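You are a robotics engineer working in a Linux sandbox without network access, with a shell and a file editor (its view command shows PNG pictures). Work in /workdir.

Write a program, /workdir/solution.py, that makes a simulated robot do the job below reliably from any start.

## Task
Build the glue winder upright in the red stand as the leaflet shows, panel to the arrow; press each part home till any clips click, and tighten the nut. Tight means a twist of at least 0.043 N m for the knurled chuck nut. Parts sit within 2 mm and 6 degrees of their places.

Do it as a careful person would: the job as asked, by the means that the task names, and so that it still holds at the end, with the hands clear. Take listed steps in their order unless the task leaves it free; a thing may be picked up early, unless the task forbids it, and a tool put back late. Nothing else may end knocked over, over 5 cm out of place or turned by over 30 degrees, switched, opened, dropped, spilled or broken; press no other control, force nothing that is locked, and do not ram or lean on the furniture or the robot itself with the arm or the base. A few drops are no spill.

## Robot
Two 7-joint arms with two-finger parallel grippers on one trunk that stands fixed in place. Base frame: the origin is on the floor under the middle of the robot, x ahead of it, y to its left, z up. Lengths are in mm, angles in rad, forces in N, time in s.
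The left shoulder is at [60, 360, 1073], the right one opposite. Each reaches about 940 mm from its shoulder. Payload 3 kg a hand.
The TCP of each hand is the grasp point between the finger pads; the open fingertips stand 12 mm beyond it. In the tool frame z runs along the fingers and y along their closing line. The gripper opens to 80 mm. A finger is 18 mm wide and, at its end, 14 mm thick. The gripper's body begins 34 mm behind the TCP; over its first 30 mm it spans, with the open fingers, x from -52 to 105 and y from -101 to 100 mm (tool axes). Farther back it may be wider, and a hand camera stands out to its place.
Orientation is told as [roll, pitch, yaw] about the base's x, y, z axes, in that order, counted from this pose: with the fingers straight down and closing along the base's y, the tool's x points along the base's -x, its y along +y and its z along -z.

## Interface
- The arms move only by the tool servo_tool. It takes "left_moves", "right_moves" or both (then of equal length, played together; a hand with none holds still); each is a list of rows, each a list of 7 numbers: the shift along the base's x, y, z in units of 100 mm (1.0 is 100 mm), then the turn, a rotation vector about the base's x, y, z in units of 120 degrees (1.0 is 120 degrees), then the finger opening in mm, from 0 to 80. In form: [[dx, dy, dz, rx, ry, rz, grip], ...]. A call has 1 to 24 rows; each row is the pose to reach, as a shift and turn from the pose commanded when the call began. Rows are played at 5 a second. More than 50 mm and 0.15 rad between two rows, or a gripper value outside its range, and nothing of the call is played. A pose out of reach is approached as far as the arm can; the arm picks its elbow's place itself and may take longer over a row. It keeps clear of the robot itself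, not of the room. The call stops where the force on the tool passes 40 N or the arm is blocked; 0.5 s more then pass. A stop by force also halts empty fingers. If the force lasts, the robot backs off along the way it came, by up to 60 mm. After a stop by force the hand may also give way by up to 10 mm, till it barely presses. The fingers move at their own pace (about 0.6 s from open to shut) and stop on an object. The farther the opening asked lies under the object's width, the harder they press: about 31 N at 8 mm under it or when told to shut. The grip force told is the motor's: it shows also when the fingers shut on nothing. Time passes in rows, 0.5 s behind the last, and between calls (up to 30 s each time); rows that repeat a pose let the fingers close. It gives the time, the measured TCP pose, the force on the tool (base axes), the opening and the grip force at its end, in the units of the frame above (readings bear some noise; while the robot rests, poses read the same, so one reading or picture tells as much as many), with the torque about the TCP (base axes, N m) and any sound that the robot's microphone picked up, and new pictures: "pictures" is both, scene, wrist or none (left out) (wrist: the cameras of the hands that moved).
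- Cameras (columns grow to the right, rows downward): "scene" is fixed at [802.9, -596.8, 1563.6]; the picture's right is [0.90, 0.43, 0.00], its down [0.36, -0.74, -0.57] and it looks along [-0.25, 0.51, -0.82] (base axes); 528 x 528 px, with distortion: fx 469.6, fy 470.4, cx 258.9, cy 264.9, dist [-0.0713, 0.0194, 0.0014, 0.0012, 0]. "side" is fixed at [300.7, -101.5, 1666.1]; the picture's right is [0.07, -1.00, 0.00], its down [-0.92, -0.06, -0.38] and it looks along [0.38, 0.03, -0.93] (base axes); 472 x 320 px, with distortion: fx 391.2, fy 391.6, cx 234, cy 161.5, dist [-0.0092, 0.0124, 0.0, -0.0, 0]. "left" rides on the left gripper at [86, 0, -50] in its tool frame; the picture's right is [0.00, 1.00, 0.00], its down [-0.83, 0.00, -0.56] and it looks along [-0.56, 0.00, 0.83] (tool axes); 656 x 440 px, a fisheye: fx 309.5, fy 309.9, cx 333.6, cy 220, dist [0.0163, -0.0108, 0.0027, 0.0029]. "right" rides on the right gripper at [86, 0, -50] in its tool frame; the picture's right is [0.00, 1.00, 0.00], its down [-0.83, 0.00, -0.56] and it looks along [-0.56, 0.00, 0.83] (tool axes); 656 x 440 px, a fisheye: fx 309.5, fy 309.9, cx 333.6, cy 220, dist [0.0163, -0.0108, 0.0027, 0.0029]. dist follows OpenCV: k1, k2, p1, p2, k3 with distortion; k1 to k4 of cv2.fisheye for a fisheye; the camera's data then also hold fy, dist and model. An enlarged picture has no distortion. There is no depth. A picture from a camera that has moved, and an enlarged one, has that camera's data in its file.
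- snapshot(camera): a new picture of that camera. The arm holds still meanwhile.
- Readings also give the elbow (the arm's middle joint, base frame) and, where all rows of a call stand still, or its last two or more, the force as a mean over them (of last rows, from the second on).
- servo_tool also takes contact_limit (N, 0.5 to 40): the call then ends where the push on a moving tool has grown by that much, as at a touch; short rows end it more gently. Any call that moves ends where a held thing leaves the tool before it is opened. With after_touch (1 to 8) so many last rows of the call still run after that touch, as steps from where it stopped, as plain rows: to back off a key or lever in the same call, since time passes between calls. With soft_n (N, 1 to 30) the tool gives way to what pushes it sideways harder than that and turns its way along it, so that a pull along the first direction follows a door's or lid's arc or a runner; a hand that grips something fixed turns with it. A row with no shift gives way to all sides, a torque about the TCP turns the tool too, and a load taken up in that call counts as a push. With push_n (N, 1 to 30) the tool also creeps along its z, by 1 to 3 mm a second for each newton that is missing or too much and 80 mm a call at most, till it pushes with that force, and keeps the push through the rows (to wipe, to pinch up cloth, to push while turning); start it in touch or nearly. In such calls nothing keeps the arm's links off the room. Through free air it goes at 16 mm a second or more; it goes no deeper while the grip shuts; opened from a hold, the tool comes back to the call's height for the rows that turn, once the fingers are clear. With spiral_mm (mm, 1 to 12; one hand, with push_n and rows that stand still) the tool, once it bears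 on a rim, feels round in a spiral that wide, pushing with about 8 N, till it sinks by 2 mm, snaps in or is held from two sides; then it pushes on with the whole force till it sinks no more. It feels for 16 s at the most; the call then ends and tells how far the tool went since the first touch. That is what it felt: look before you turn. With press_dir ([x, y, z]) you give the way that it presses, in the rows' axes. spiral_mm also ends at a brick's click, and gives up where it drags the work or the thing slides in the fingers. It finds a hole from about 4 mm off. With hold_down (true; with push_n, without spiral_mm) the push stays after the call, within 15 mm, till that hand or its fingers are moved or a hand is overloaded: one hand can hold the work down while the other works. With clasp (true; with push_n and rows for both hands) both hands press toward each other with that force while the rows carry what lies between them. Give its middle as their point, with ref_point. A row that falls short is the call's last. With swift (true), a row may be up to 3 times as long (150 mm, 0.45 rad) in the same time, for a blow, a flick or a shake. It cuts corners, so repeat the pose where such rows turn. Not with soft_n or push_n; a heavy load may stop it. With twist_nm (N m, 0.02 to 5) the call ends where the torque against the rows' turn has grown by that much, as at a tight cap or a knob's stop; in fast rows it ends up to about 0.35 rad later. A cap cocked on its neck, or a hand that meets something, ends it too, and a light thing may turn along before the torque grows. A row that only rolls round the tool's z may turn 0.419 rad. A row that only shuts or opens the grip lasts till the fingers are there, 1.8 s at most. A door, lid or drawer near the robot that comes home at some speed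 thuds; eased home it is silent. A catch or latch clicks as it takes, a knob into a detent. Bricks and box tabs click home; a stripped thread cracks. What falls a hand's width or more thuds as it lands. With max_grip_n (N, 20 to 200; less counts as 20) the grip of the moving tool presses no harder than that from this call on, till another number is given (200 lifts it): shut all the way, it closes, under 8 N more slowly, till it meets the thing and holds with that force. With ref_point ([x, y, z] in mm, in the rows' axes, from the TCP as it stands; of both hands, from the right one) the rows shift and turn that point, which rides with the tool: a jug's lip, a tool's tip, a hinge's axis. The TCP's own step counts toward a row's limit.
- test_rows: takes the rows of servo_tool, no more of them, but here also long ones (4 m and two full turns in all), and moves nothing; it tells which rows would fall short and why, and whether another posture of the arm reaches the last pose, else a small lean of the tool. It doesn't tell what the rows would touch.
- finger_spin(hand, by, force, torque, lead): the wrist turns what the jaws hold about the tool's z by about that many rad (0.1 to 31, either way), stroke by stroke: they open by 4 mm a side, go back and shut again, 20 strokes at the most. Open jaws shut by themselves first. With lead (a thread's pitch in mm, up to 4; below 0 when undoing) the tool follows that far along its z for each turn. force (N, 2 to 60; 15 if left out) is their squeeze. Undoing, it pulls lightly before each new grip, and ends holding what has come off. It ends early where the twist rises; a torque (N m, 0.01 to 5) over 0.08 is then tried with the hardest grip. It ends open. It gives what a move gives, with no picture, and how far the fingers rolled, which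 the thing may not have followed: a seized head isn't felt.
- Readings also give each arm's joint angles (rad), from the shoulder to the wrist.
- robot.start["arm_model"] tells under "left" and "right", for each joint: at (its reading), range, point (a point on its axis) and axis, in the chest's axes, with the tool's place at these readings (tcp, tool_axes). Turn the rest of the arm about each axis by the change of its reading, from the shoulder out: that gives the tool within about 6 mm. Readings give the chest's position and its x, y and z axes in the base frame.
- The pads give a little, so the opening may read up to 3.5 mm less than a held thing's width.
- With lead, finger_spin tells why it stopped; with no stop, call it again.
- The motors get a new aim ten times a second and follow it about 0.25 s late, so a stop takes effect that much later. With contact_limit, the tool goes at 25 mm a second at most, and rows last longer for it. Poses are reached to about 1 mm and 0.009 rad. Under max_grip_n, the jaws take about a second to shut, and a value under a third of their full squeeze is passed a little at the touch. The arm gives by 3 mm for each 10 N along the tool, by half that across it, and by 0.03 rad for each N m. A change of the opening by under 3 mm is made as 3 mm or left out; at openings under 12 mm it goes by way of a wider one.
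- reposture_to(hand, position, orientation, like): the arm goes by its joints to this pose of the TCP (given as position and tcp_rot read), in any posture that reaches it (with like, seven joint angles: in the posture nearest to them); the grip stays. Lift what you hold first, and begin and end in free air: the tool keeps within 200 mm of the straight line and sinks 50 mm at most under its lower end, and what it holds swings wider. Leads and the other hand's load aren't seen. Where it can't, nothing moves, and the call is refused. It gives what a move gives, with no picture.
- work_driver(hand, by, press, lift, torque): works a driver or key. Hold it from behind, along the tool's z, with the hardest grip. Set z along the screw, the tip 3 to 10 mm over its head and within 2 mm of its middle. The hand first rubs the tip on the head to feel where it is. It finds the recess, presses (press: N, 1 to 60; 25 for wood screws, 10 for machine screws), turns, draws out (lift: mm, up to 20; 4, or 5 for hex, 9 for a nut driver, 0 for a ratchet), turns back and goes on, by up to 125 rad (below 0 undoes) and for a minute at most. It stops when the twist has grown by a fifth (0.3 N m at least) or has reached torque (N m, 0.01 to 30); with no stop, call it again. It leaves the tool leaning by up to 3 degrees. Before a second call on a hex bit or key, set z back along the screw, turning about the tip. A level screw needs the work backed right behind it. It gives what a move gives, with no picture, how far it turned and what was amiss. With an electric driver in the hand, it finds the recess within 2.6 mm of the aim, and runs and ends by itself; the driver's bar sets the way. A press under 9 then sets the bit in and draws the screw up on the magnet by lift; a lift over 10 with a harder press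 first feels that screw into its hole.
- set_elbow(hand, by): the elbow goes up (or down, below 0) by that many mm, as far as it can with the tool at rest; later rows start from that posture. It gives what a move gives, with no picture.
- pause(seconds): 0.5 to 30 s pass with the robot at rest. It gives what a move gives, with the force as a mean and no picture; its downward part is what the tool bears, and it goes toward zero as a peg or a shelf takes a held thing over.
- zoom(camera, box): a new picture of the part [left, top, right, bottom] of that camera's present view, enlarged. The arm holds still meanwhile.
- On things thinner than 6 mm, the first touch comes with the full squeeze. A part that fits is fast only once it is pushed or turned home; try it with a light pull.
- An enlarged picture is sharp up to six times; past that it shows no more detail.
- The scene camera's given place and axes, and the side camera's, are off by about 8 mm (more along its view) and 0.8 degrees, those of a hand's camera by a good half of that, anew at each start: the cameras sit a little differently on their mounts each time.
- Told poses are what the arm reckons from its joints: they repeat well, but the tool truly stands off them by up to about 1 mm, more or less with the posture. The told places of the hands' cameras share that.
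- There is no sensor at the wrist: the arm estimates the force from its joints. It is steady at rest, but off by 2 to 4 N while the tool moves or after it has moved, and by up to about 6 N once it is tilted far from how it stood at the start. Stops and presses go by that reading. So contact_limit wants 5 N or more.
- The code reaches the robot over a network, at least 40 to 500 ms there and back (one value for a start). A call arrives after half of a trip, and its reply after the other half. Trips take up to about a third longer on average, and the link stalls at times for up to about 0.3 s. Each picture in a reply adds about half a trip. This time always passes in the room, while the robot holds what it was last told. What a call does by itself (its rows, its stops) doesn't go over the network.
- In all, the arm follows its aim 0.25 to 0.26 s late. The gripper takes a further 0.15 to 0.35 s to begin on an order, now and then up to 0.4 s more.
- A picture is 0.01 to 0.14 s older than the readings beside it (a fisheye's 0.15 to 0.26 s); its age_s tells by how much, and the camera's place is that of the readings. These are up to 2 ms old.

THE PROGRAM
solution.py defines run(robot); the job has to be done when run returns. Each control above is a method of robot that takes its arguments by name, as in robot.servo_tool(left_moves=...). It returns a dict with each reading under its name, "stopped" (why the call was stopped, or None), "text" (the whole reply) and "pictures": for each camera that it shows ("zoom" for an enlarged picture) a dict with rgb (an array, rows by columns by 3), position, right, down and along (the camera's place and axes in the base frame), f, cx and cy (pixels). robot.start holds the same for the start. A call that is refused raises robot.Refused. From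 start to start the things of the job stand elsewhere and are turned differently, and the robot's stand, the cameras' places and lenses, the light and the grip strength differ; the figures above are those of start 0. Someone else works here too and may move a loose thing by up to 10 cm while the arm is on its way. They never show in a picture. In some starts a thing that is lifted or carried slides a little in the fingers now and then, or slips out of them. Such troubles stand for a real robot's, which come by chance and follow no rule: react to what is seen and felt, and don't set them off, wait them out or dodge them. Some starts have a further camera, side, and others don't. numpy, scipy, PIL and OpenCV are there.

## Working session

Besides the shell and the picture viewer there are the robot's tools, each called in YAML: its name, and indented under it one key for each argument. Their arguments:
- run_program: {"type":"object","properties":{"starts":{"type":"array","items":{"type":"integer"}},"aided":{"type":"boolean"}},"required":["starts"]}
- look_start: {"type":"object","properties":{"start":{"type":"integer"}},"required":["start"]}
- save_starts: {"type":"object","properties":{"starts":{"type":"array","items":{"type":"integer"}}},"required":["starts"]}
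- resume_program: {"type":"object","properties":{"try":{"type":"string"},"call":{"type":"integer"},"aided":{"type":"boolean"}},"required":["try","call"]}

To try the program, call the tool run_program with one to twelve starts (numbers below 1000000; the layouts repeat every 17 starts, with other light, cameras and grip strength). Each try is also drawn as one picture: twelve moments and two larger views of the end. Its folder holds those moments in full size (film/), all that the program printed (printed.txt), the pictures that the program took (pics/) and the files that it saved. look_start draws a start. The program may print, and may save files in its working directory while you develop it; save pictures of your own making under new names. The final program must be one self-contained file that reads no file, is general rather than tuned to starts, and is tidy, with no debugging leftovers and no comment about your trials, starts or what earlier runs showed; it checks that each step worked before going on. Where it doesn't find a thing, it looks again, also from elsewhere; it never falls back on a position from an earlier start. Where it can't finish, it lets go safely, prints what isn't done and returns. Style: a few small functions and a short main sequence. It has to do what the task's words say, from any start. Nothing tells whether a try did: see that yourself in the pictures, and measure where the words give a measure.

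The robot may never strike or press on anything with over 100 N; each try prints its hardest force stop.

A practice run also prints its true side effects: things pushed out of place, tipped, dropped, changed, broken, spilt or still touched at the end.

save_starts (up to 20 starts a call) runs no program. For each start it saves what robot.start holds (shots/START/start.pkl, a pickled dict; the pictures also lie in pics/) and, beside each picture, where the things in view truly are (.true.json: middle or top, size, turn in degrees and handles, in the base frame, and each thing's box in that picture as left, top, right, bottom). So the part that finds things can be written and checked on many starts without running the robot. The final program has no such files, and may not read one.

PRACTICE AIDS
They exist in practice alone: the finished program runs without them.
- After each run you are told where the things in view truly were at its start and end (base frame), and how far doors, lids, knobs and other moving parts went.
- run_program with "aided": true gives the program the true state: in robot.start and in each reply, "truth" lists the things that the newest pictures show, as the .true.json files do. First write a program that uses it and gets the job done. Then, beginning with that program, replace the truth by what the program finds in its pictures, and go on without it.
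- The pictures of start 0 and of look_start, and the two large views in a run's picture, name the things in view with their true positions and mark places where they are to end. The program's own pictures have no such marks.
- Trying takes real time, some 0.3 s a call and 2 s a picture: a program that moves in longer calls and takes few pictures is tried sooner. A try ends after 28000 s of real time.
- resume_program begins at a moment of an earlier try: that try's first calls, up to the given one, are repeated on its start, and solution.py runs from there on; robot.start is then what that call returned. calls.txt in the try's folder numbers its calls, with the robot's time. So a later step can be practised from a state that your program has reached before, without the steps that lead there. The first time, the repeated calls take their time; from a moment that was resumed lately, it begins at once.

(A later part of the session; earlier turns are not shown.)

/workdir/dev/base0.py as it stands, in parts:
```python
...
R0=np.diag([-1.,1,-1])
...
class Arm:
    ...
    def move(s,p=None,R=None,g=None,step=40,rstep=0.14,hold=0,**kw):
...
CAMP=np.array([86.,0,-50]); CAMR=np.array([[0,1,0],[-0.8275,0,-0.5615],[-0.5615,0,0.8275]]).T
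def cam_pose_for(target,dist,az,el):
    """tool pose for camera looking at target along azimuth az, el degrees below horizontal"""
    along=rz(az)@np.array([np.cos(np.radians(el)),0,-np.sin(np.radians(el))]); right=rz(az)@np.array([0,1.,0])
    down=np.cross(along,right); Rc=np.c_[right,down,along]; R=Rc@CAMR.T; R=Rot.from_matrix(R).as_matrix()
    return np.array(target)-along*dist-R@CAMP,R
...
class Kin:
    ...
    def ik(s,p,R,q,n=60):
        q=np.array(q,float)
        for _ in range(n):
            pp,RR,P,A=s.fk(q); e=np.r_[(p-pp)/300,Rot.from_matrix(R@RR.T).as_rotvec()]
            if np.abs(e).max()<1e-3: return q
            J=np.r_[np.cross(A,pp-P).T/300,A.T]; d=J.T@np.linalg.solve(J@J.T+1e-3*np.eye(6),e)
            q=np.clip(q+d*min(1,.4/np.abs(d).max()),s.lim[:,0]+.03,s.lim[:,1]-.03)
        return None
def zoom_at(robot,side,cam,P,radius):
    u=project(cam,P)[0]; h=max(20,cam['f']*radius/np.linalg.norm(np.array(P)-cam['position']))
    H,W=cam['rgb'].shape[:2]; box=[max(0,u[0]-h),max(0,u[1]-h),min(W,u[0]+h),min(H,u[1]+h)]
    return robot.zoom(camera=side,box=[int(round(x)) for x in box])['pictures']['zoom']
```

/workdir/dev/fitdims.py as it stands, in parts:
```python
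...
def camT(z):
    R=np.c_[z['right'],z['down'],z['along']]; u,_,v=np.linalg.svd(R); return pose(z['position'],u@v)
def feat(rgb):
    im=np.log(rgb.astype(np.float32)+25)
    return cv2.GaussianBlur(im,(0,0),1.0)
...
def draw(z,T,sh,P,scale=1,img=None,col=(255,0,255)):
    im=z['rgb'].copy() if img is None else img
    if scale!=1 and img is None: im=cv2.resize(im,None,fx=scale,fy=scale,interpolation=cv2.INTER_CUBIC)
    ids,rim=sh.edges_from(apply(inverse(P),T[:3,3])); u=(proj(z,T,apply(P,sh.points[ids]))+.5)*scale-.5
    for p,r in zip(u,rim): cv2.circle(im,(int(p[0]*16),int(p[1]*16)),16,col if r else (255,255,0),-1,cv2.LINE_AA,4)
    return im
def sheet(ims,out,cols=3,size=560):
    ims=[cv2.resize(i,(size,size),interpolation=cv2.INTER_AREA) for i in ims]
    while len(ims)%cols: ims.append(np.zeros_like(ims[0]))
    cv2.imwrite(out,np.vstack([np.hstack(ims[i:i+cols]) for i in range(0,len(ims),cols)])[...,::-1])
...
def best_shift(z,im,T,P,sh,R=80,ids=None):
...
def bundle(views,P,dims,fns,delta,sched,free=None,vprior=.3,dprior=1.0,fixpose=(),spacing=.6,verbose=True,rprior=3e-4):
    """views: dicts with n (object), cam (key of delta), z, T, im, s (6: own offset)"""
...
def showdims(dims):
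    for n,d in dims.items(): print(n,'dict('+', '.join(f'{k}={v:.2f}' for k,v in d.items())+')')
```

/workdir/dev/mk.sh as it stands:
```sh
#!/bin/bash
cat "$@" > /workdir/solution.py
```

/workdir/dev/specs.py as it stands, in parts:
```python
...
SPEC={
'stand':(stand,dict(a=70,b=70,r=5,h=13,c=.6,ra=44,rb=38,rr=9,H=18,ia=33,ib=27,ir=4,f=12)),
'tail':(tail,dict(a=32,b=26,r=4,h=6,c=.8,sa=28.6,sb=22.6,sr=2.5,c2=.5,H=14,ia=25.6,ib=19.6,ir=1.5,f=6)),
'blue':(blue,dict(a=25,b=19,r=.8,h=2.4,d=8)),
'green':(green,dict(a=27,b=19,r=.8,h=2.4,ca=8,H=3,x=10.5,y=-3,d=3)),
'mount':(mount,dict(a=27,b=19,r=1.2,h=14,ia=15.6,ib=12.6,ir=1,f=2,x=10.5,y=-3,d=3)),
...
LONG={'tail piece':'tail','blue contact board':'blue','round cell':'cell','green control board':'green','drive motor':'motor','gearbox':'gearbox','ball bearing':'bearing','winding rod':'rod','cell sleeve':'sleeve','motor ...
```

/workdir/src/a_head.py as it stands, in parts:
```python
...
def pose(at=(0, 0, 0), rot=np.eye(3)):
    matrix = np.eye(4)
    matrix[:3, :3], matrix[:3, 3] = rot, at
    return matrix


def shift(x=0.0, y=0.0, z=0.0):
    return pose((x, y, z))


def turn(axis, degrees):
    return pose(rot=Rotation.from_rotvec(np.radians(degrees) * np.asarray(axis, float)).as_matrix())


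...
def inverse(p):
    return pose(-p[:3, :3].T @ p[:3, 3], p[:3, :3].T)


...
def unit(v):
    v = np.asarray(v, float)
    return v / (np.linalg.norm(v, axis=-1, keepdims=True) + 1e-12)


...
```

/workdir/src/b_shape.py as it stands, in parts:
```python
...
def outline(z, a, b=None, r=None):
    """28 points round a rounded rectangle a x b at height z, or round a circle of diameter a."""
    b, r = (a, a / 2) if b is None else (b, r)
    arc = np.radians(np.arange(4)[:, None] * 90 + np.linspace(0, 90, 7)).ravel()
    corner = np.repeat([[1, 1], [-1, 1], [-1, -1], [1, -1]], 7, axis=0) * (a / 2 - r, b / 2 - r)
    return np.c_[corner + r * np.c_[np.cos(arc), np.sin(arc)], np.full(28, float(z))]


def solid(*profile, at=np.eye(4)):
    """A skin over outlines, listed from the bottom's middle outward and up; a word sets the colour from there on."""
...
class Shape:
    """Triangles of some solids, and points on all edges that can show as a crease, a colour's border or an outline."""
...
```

View /workdir/pics/m.png

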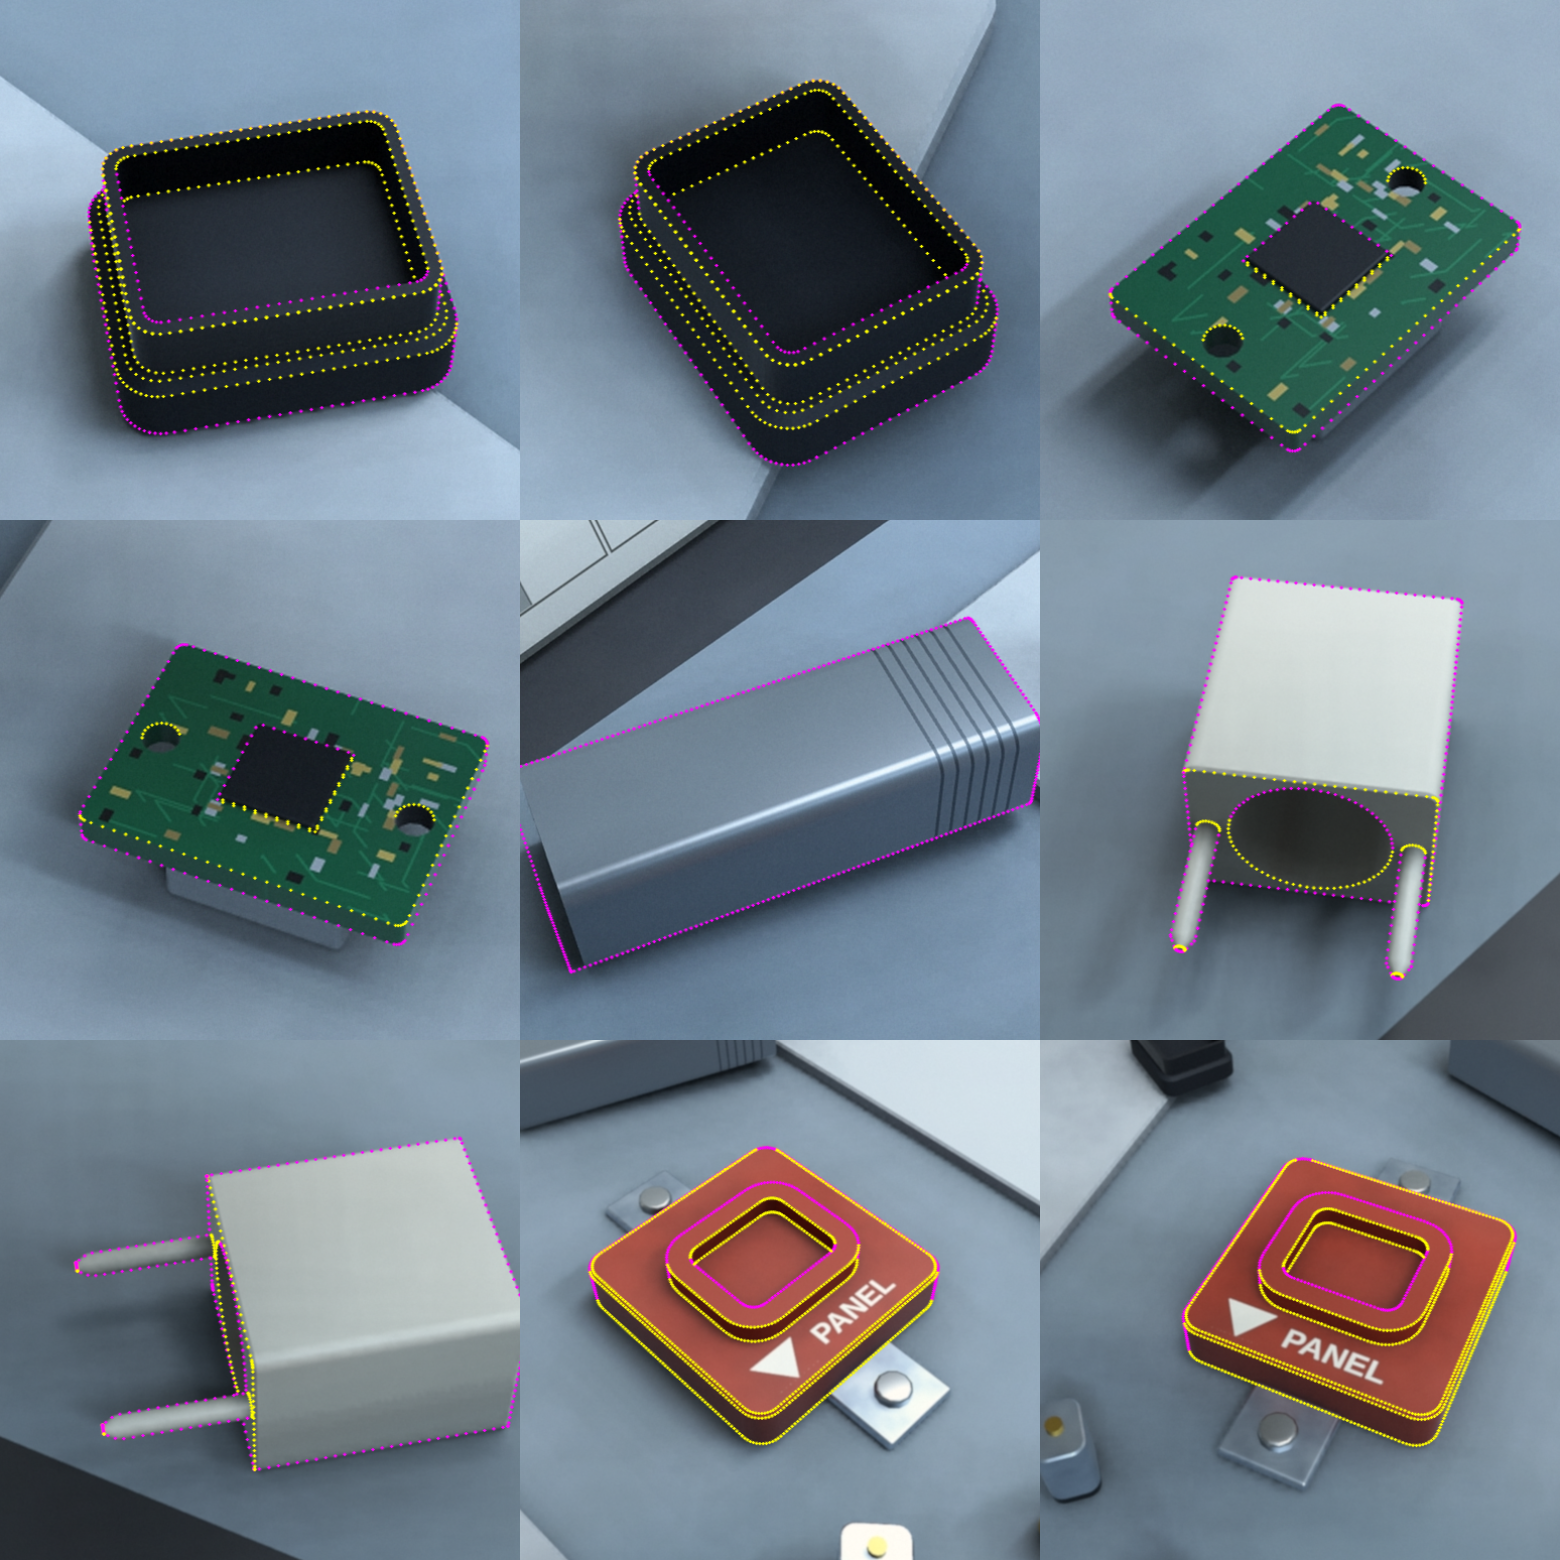

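```bash
cd /workdir; cat > dev/e1.py <<'E'
def run(robot):
    A={k:Arm(robot,k) for k in('left','right')}; K={k:Kin(robot.start,k) for k in A}
    home={'left':np.array([400,400,1000.]),'right':np.array([400,-450,1000.])}
    for k in A: A[k].move(home[k],R0)
    out=[]; fing=[]
    S=[664.7,-62.3,752]
    jobs={'left':[('stand',S,52,190,az,el) for az,el in ((-60,56),(-60,85),(-10,35),(0,60),(30,88),(50,40),(60,62),(100,60),(-100,65))]+[('motor mount',[666,112,751],22,170,az,el) for az,el in((-30,50),(40,60),(90,45),(20,85))]+[('tool housing',[763,-18,756],55,220,az,el) for az,el in((-50,50),(10,75))],
          'right':[('stand',S,52,190,az,el) for az,el in ((-60,56),(-50,85),(-10,35),(0,60),(30,88),(50,40),(60,62),(100,60),(130,50))]+[('collet',[803,-217,751],12,150,az,el) for az,el in((-30,50),(20,35),(70,55),(20,75))]+[('tool housing',[763,-18,756],55,220,az,el) for az,el in((90,45),(40,45))]+[('peg',[771,-220,748],25,170,0,50)]}
    for side in A:
      a=A[side]
      for n,c,rad,d,az,el in jobs[side]:
            p,R=cam_pose_for(c,d,az,el)
            if K[side].ik(p,R,a.q) is None: print('no reach',n,az,el); continue
            if n!='stand': a.move([*a.p[:2],900]); a.move([*p[:2],900],R)
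            o=a.move(p,R,hold=2,g=80)
            cam=dict(robot.start['pictures'][side]); Rc=a.mR@CAMR; cam.update(position=a.mp+a.mR@CAMP,right=Rc[:,0],down=Rc[:,1],along=Rc[:,2])
            z=zoom_at(robot,side,cam,c,rad)
            out.append((n,side,az,z,a.mp,a.mR))
            if n=='stand' and el in(35,88):
                for g,boxes in ((80,[[130,250,290,410],[380,250,540,410]]),(12,[[255,250,415,410]])):
                    a.move(g=g,hold=4)
                    for b in boxes: fing.append((side,a.w,robot.zoom(camera=side,box=b)['pictures']['zoom'],a.mp,a.mR))
      a.move([*a.p[:2],950]); a.move(home[side],R0)
    pickle.dump((out,fing),open('views.pkl','wb'))
E
dev/mk.sh dev/base0.py dev/e1.py
```

```text
(no output)
```

run_program:
  starts: [0]
  aided: true

```text
start 0: the program ran to its end; ended at 112 s after 88 calls; force stops 0; side effects: none; picture: runs/008_start0/film.png
truly, at the start (base frame, mm): tail piece middle [647.0, 50.0, 752.0], turned -79.0 degrees; blue contact board middle [506.0, -57.0, 754.0], turned -43.0 degrees; round cell middle [392.0, -25.0, 748.0], turned -52.0 degrees; green control board middle [541.0, 85.0, 754.0], turned -43.0 degrees; drive motor middle [582.0, -88.0, 751.0], turned -93.0 degrees; gearbox middle [595.0, -139.0, 761.0], turned -68.0 degrees; ball bearing middle [666.0, -225.0, 755.0], turned -45.0 degrees; winding rod middle [804.0, -88.0, 792.0], turned -45.0 degrees; cell sleeve middle [511.0, -163.0, 750.0], turned -99.0 degrees; motor mount middle [666.0, 112.0, 751.0], turned 6.0 degrees; tool housing middle [763.0, -18.0, 756.0], turned -158.0 degrees; nose piece middle [716.0, -274.0, 756.0], turned -45.0 degrees; chuck body middle [786.0, -365.0, 746.0], turned 10.0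 degrees; knurled chuck nut middle [628.0, -275.0, 748.0], turned -78.0 degrees; grey parts board middle [547.0, 39.0, 746.0], turned -43.0 degrees; leaflet middle [843.0, 135.0, 873.0], turned -41.0 degrees
truly, at the end (base frame, mm): tail piece middle [647.0, 50.0, 752.0], turned -79.0 degrees; blue contact board middle [506.0, -57.0, 754.0], turned -43.0 degrees; round cell middle [392.0, -25.0, 748.0], turned -52.0 degrees; green control board middle [541.0, 85.0, 754.0], turned -43.0 degrees; drive motor middle [582.0, -88.0, 751.0], turned -93.0 degrees; gearbox middle [595.0, -139.0, 761.0], turned -68.0 degrees; ball bearing middle [666.0, -225.0, 755.0], turned -45.0 degrees; collet middle [803.0, -217.0, 751.0], turned 103.0 degrees; winding rod middle [804.0, -88.0, 792.0], turned -45.0 degrees; cell sleeve middle [511.0, -163.0, 750.0], turned -99.0 degrees; motor mount middle [666.0, 112.0, 751.0], turned 6.0 degrees; tool housing middle [763.0, -18.0, 756.0], turned -158.0 degrees; nose piece middle [716.0, -274.0, 756.0], turned -45.0 degrees; chuck body middle [786.0, -365.0, 746.0], turned 10.0 degrees; knurled chuck nut middle [628.0, -275.0, 748.0], turned -78.0 degrees
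no reach stand -60 85
no reach stand 30 88
no reach stand 100 60
no reach tool housing 10 75
no reach stand 30 88
no reach collet 20 75
```

```bash
cd /workdir; cat > dev/tri4.py <<'E'
exec(open('/workdir/dev/fitdims.py').read()); exec(open('/workdir/dev/specs.py').read())
views,P,dims,delta=pickle.load(open('dev/fit1.pkl','rb'))
V,fing=pickle.load(open('/workdir/runs/008_start0/views.pkl','rb'))
up=np.array([0,-.5615,-.8275])
for k in delta: delta[k][:3,3]+=up*2
for n in P: P[n][2,3]+=2
new=[dict(n=LONG[n],cam=side,z=z,T=camT(z),im=feat(z['rgb']),s=np.zeros(6),tool=pose(p,R),az=az) for n,side,az,z,p,R in V if n!='peg']
dims['mount']=dict(SPEC['mount'][1],x=10.5,y=0); dims['collet']=dict(SPEC['collet'][1]); dims['housing'].update(a=32,b=26)
P['collet']=shift(803,-217,745); P['mount']=pose((666,112,751))@turn(Z,6)@turn(unit([1,1,0]),15)@shift(z=-7)
fns={n:SPEC[n][0] for n in P}
best=None
for a in range(0,360,30):
    Pm=pose((666,112,751))@turn(rz:=np.array([np.cos(np.radians(a)),np.sin(np.radians(a)),0]),15)@turn(Z,6)@shift(z=-7); vs=[dict(v,s=np.zeros(6)) for v in new if v['n']=='mount']; PP={'mount':Pm}
    bundle(vs,PP,{'mount':dict(dims['mount'])},fns,{'left':delta['left'].copy()},[1,1,.7,.5,.3,.2],free={},vprior=.1,fixpose=['left'],verbose=False,spacing=1.5); s=np.mean([v['score'] for v in vs])
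    if best is None or s>best[0]: best=(s,PP['mount'])
P['mount']=best[1]; print(best[0])
for v in new: v['s'][:3]=best_shift(v['z'],v['im'],v['T']@delta[v['cam']],P[v['n']],Shape(*fns[v['n']](dims[v['n']])),R=30)
views+=new
bundle(views,P,dims,fns,delta,[.5,.4,.4,.3,.3,.2,.2,.15,.15,.1,.1,.1,.1],vprior=.1,verbose=False)
CAM=pose([86,0,-50],np.array([[0,1,0],[-0.8275,0,-0.5615],[-0.5615,0,0.8275]]).T)
bundle(views,P,dims,fns,delta,[.1]*5,vprior=.15)
showdims(dims)
for k,d in delta.items(): print(k,d[:3,3],np.degrees(Rotation.from_matrix(d[:3,:3]).as_rotvec()))
for n in P: print(n,P[n][:3,3],P[n][:3,2])
for v in new: print(v['n'],v['cam'],v['az'],'%.2f'%v['score'],v['s'][:3],(inverse(v['T'])@v['tool']@CAM)[:3,3])
pickle.dump((views,P,dims,delta),open('dev/fit2.pkl','wb'))
ims=[]
for v in new:
    if v['n']!='stand': ims.append(draw(v['z'],v['Tn'],Shape(*fns[v['n']](dims[v['n']]),spacing=1),P[v['n']])[::-1,::-1][50:-50,50:-50])
ims.append([z for n,side,az,z,p,R in V if n=='peg'][0]['rgb'][::-1,::-1])
sheet(ims,'pics/m.png',4,420)
E
time python3 dev/tri4.py
```

```text
0.24878829188784146
0.1 score 0.405 view shift rms [0.158 0.209 0.137 0.    0.    0.   ]
0.1 score 0.410 view shift rms [0.16  0.211 0.142 0.    0.    0.   ]
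0.1 score 0.409 view shift rms [0.159 0.211 0.143 0.    0.    0.   ]
0.1 score 0.414 view shift rms [0.159 0.211 0.143 0.    0.    0.   ]
0.1 score 0.414 view shift rms [0.159 0.212 0.143 0.    0.    0.   ]
bearing dict(d=12.41, h=3.93, c=0.01, o=9.65, m=6.52, i=3.87)
nose dict(a=30.69, b=24.63, r=2.22, h=4.18, H=8.66, c=1.19, sa=27.00, sb=19.51, sr=3.15, w=7.71, i=6.76)
housing dict(a=31.50, b=25.73, r=2.83, h=90.04, ia=28.64, ib=22.70, ir=2.45)
motor dict(a=15.31, b=11.96, r=3.52, k=0.00, h=18.25, c=0.50, d=3.87, H=24.65)
stand dict(a=69.55, b=69.57, r=6.07, h=13.19, c=0.80, ra=44.41, rb=38.44, rr=10.06, H=19.17, ia=32.23, ib=26.30, ir=4.01, f=13.33)
nut dict(d=15.84, D=15.70, H=13.12, c=5.49, e=-1.91, i=2.46, j=9.00)
gearbox dict(a=18.08, b=14.61, r=2.06, h=13.62, d=2.96, H=43.11, t=1.08, td=1.60)
rod dict(d=1.85, H=93.97, t=4.76, td=1.19)
green dict(a=26.00, b=17.79, r=-0.06, h=3.67, ca=8.20, H=3.63, x=10.53, y=-0.07, d=3.36)
blue dict(a=25.48, b=16.98, r=0.23, h=2.58, d=8.86)
chuck dict(d=11.11, h=10.45, t=8.27, H=17.74, i=5.77, j=5.00)
tail dict(a=30.97, b=25.22, r=2.46, h=6.20, c=1.63, sa=27.51, sb=22.09, sr=1.49, c2=-0.03, H=11.31, ia=25.11, ib=19.19, ir=0.51, f=6.40)
sleeve dict(a=24.99, b=14.01, r=-0.00, h=26.62, d=14.04, pd=2.31, H=40.28, t=1.38, td=2.32, x=10.26, y=0.04)
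cell dict(d=16.15, g=27.33, h=31.93, n=6.30, H=32.02)
mount dict(a=26.46, b=19.03, r=1.47, h=13.54, ia=15.76, ib=12.40, ir=1.02, f=3.02, x=9.81, y=-0.74, d=4.02)
collet dict(d=4.84, h=9.02, D=6.22, H=12.68, i=3.82)
left [ 2.017 -0.171 -3.979] [-0.428 -0.168  0.172]
right [1.391 1.228 5.046] [-0.112  0.423 -0.046]
bearing [ 666.379 -223.78   757.847] [ 0.026 -0.009  1.   ]
nose [ 716.309 -273.298  754.6  ] [-0.006 -0.003  1.   ]
housing [780.176 -58.708 758.271] [-0.372  0.927 -0.048]
motor [582.772 -87.335 742.761] [-0.    -0.001  1.   ]
stand [665.096 -62.649 740.933] [ 0.001 -0.     1.   ]
nut [ 628.1   -274.621  742.841] [ 0.001 -0.009  1.   ]
gearbox [ 595.253 -138.047  746.102] [-0.001 -0.003  1.   ]
rod [802.731 -87.456 746.127] [0.023 0.006 1.   ]
green [542.103  85.415 754.728] [ 0.003 -0.013  1.   ]
blue [506.023 -55.092 754.665] [ 0.107 -0.101  0.989]
chuck [ 777.803 -365.438  751.797] [ 0.946  0.162 -0.279]
tail [647.738  51.272 750.754] [-0.     0.002  1.   ]
sleeve [ 531.383 -165.772  752.839] [-0.989  0.145  0.022]
cell [406.192 -14.962 748.772] [-0.797 -0.599  0.085]
collet [ 803.664 -216.795  745.228] [ 0.006 -0.002  1.   ]
mount [665.057 111.123 744.423] [0.18  0.167 0.969]
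stand left -60 0.66 [-0.032 -0.087 -0.174] [ 0.156 -0.986  0.782]
stand left -10 0.66 [ 0.179 -0.103 -0.537] [ 0.453 -1.119  0.479]
stand left 0 0.62 [ 0.042 -0.102  0.176] [ 0.362 -0.743  1.122]
stand left 50 0.58 [0.245 0.184 0.208] [ 0.272 -0.537  0.788]
stand left 60 0.61 [0.344 0.397 0.23 ] [ 0.343 -0.158  1.117]
stand left -100 0.61 [-0.448  0.075  0.253] [-0.311 -0.479  1.083]
mount left -30 0.55 [ 0.068 -0.027 -0.041] [ 0.263 -1.119  0.768]
mount left 40 0.31 [-0.093  0.015 -0.054] [ 0.533 -0.223  0.825]
mount left 90 0.51 [0.075 0.017 0.049] [ 0.232 -0.343  1.431]
mount left 20 0.50 [-0.057  0.01   0.047] [ 0.57  -0.428  1.1  ]
housing left -50 0.57 [-0.043 -0.165 -0.258] [ 0.145 -1.042  0.871]
stand right -60 0.60 [ 0.144 -0.024  0.551] [-0.488  0.351  0.802]
stand right -50 0.63 [ 0.077 -0.089 -0.045] [-0.559 -0.423  0.244]
stand right -10 0.62 [ 0.007  0.528 -0.141] [-0.413  0.191 -0.072]
stand right 0 0.58 [ 0.105  0.216 -0.142] [-0.235 -0.102  0.129]
stand right 50 0.55 [-0.002  0.276 -0.072] [ 0.151  0.003 -0.264]
stand right 60 0.58 [-0.189 -0.036 -0.278] [ 0.149 -0.39  -0.115]
stand right 100 0.58 [ 0.058 -0.012  0.038] [0.386 0.001 0.304]
stand right 130 0.56 [-0.218  0.222 -0.183] [0.479 0.039 0.042]
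collet right -30 0.67 [ 0.111 -0.014 -0.003] [-0.459 -0.063  0.135]
collet right 20 0.67 [-0.126  0.038  0.004] [-0.1   -0.154 -0.236]
collet right 70 0.56 [ 0.106 -0.04   0.001] [ 0.161 -0.119  0.205]
housing right 90 0.49 [ 0.169 -0.113 -0.058] [ 0.182 -0.399  0.358]
housing right 40 0.46 [-0.217  0.441  0.213] [ 0.097 -0.454 -0.226]
real	0m14.179s
user	0m19.433s
sys	0m2.351s
```

View /workdir/pics/m.png

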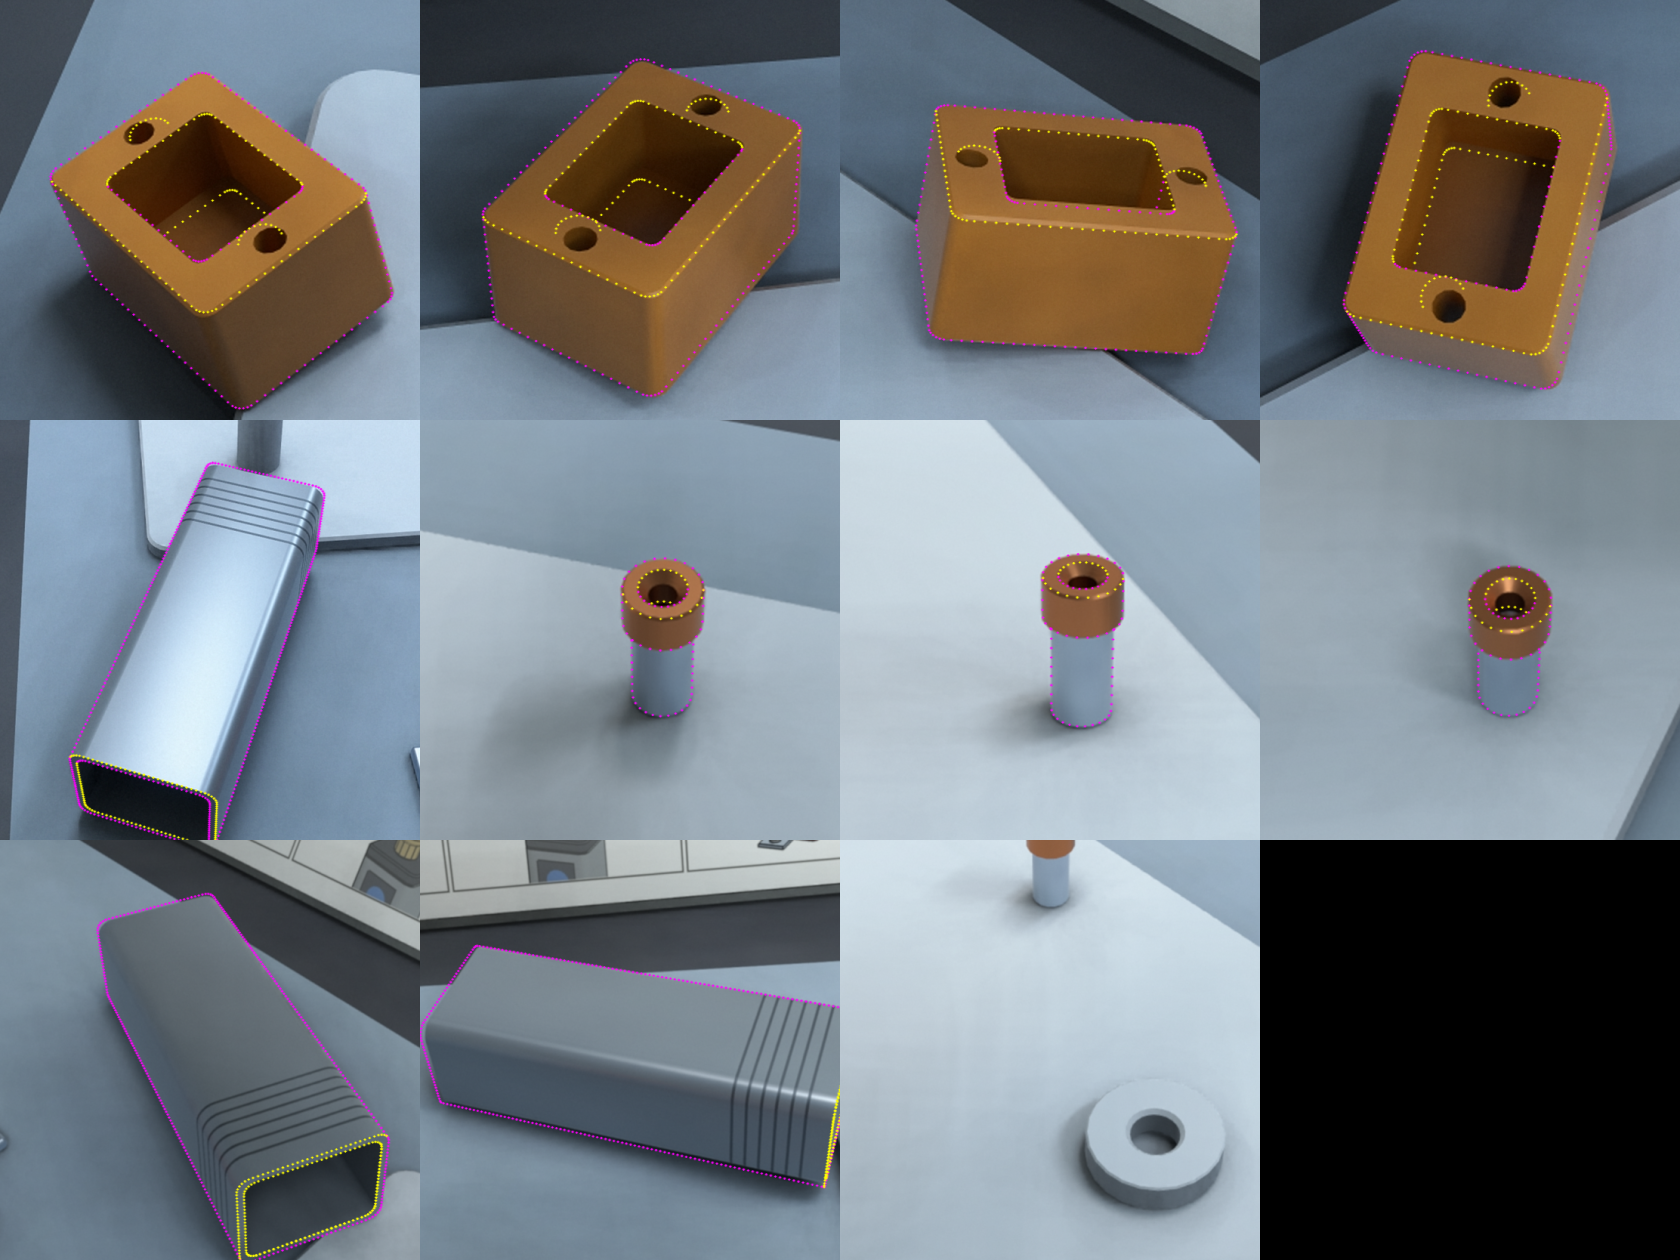

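```bash
cd /workdir; sed -i 's/up=np.array(\[0,-.5615,-.8275\])/up=np.array([0,.5615,-.8275])/; s/dict(SPEC\[.mount.\]\[1\],x=10.5,y=0)/dict(SPEC["mount"][1],x=10.5,y=0,d=2.7,a=26.6,b=19.4,f=4.5)/; s/dims\[.housing.\].update(a=32,b=26)/dims["housing"].update(a=32,b=26,r=4)/' dev/tri4.py; python3 dev/tri4.py
```

```text
0.6835227628534435
0.1 score 0.606 view shift rms [0.128 0.119 0.14  0.    0.    0.   ]
0.1 score 0.607 view shift rms [0.129 0.119 0.144 0.    0.    0.   ]
0.1 score 0.607 view shift rms [0.129 0.118 0.146 0.    0.    0.   ]
0.1 score 0.607 view shift rms [0.13  0.118 0.146 0.    0.    0.   ]
0.1 score 0.608 view shift rms [0.129 0.118 0.146 0.    0.    0.   ]
bearing dict(d=12.56, h=5.20, c=0.01, o=9.97, m=6.50, i=4.74)
nose dict(a=31.73, b=25.74, r=4.03, h=5.79, H=10.82, c=0.98, sa=28.05, sb=22.04, sr=2.97, w=10.22, i=4.38)
housing dict(a=31.67, b=25.76, r=3.78, h=90.05, ia=28.61, ib=22.63, ir=2.47)
motor dict(a=15.31, b=11.95, r=3.49, k=2.49, h=20.71, c=0.50, d=3.92, H=22.70)
stand dict(a=69.62, b=69.64, r=6.12, h=13.18, c=0.80, ra=44.45, rb=38.48, rr=10.08, H=19.17, ia=32.25, ib=26.31, ir=4.03, f=13.36)
nut dict(d=15.76, D=15.86, H=15.48, c=5.56, e=0.96, i=2.99, j=9.00)
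gearbox dict(a=18.25, b=14.79, r=2.64, h=18.25, d=2.96, H=43.09, t=1.08, td=1.59)
rod dict(d=1.86, H=94.20, t=4.26, td=1.46)
green dict(a=26.48, b=19.30, r=0.72, h=2.46, ca=8.03, H=2.74, x=10.54, y=0.01, d=2.99)
blue dict(a=24.72, b=19.03, r=0.61, h=2.25, d=8.77)
chuck dict(d=12.54, h=9.97, t=9.05, H=18.55, i=4.97, j=5.00)
tail dict(a=31.82, b=25.89, r=4.00, h=7.06, c=1.01, sa=28.30, sb=22.31, sr=2.67, c2=0.01, H=13.03, ia=25.75, ib=19.79, ir=1.51, f=7.11)
sleeve dict(a=24.90, b=18.61, r=0.61, h=26.87, d=16.88, pd=2.44, H=41.45, t=1.36, td=0.97, x=10.51, y=-0.01)
cell dict(d=16.35, g=27.62, h=32.13, n=6.00, H=33.63)
mount dict(a=26.27, b=19.15, r=1.19, h=13.76, ia=15.89, ib=12.43, ir=0.99, f=4.99, x=10.59, y=0.04, d=3.05)
collet dict(d=4.85, h=9.41, D=6.22, H=13.06, i=3.82)
left [ 1.856 -0.224 -4.119] [-0.462 -0.128  0.139]
right [1.271 1.293 4.891] [-0.148  0.468 -0.089]
bearing [ 666.539 -223.827  753.002] [ 0.    -0.003  1.   ]
nose [ 715.93  -273.301  750.608] [ 0.004 -0.     1.   ]
housing [780.209 -58.689 758.628] [-0.373  0.926 -0.049]
motor [582.755 -87.299 740.571] [ 0.001 -0.002  1.   ]
stand [665.122 -62.7   740.9  ] [ 0.001 -0.     1.   ]
nut [ 628.152 -274.619  740.633] [-0.006 -0.003  1.   ]
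gearbox [ 595.224 -138.045  739.972] [ 0.    -0.002  1.   ]
rod [802.7   -87.375 744.322] [0.023 0.006 1.   ]
green [541.678  85.053 753.103] [ 0.    -0.003  1.   ]
blue [505.737 -55.905 753.498] [-0.011  0.009  1.   ]
chuck [ 777.427 -365.367  748.413] [ 0.967  0.162 -0.199]
tail [647.984  50.929 745.885] [ 0.    -0.001  1.   ]
sleeve [ 531.973 -165.652  749.987] [-0.989  0.147  0.002]
cell [406.126 -14.196 747.518] [-0.783 -0.622  0.011]
collet [ 803.655 -216.817  745.061] [0.008 0.    1.   ]
mount [665.067 110.749 744.452] [0.183 0.193 0.964]
stand left -60 0.66 [-0.019 -0.122 -0.135] [ 0.156 -0.986  0.782]
stand left -10 0.66 [ 0.158 -0.178 -0.517] [ 0.453 -1.119  0.479]
stand left 0 0.62 [ 0.024 -0.163  0.185] [ 0.362 -0.743  1.122]
stand left 50 0.57 [0.226 0.089 0.188] [ 0.272 -0.537  0.788]
stand left 60 0.60 [0.331 0.298 0.22 ] [ 0.343 -0.158  1.117]
stand left -100 0.61 [-0.405  0.045  0.285] [-0.311 -0.479  1.083]
mount left -30 0.66 [ 0.018  0.104 -0.137] [ 0.263 -1.119  0.768]
mount left 40 0.61 [-0.029  0.095 -0.126] [ 0.533 -0.223  0.825]
mount left 90 0.64 [ 0.052 -0.12   0.065] [ 0.232 -0.343  1.431]
mount left 20 0.66 [0.019 0.008 0.2  ] [ 0.57  -0.428  1.1  ]
housing left -50 0.65 [-0.043 -0.118 -0.204] [ 0.145 -1.042  0.871]
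stand right -60 0.60 [ 0.115 -0.163  0.607] [-0.488  0.351  0.802]
stand right -50 0.63 [ 0.042 -0.206 -0.016] [-0.559 -0.423  0.244]
stand right -10 0.63 [-0.058  0.35  -0.107] [-0.413  0.191 -0.072]
stand right 0 0.58 [ 0.045  0.053 -0.114] [-0.235 -0.102  0.129]
stand right 50 0.55 [-0.062  0.078 -0.075] [ 0.151  0.003 -0.264]
stand right 60 0.58 [-0.243 -0.237 -0.268] [ 0.149 -0.39  -0.115]
stand right 100 0.58 [ 0.036 -0.224  0.042] [0.386 0.001 0.304]
stand right 130 0.56 [-0.218  0.02  -0.164] [0.479 0.039 0.042]
collet right -30 0.66 [ 0.119 -0.016  0.   ] [-0.459 -0.063  0.135]
collet right 20 0.67 [-0.124  0.053 -0.004] [-0.1   -0.154 -0.236]
collet right 70 0.56 [ 0.109 -0.056  0.006] [ 0.161 -0.119  0.205]
housing right 90 0.50 [ 0.098 -0.098  0.157] [ 0.182 -0.399  0.358]
housing right 40 0.49 [-0.188  0.138  0.075] [ 0.097 -0.454 -0.226]
```

```bash
cd /workdir; cat > dev/tri5.py <<'E'
exec(open('/workdir/dev/fitdims.py').read()); exec(open('/workdir/dev/specs.py').read())
views,P,dims,delta=pickle.load(open('dev/fit2.pkl','rb'))
V,fing=pickle.load(open('/workdir/runs/008_start0/views.pkl','rb'))
CAM=pose([86,0,-50],Rotation.from_matrix(np.array([[0,1,0],[-0.8275,0,-0.5615],[-0.5615,0,0.8275]]).T).as_matrix())
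F=[(s,w,z) for s,w,z,p,R in fing]
for n,z,st in pickle.load(open('/workdir/runs/007_start0/views.pkl','rb')):
    if n.startswith('own') and 'full' not in n: s=n.split('_')[1]; F.append((s,st[s][2],z))
print([(s,w) for s,w,z in F])
def slab(z,wide,near,far): return outline(z,wide,far-near,0)+(0,(near+far)/2,0)
def finger(p):
    return [solid('black',slab(p['z0'],0,5,5),slab(p['z0'],p['w'],p['y0'],p['y1']),slab(p['z1'],p['w'],p['y0'],p['y1']),slab(p['z2'],p['wt'],p['y0'],p['y1']),slab(p['z2'],0,5,5)),
            solid('grey',slab(p['z5'],p['w5'],p['a5'],p['b5']),slab(p['z4'],p['w4'],p['a4'],p['b4']),slab(p['z3'],p['w3'],p['a3'],p['b3'])),
            solid('grey',slab(p['z3'],p['w'],p['y1'],p['y2']),slab(p['z1'],p['w'],p['y1'],p['y2']),slab(p['z2'],p['wt'],p['y1'],p['y2']),slab(p['z2'],0,12,12)),
            solid('grey',slab(p['z5'],p['w5'],p['c5'],p['a5']),slab(p['z6'],p['w4'],p['c5'],p['a4']),slab(p['z4'],p['w6'],p['c6'],p['a4']),slab(p['z4'],0,15,15))]
fd=dict(z0=-5.6,z1=9.5,z2=12.2,w=17.5,wt=14,y0=0,y1=9.5,y2=14.3,z3=-5.6,w3=17.5,a3=9,b3=16,z4=-23,w4=20.5,a4=18.5,b4=26.3,z5=-38,w5=21,a5=18.5,b5=26.3,c5=12,z6=-25,w6=16,c6=13)
sh=Shape(*finger(fd),spacing=.7); ims=[]
for s,w,z in F[:3]+[f for f in F if f[0]=='right'][:3]:
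    im=None
    for k in (0,180): im=draw(z,CAM@delta[s],sh,turn(Z,k)@shift(y=w/2),img=im)
    ims.append(im[::-1,::-1])
sheet(ims,'pics/m.png',3,600)
pickle.dump(F,open('dev/F.pkl','wb'))
E
python3 dev/tri5.py
```

```text
[('left', 80.2), ('left', 80.2), ('left', 11.8), ('right', 80.2), ('right', 80.2), ('right', 11.8), ('left', 80.2), ('left', 80.2), ('left', 39.9), ('left', 14.1), ('left', 0.0), ('right', 80.2), ('right', 80.2), ('right', 39.9), ('right', 14.1), ('right', 0.0)]
```

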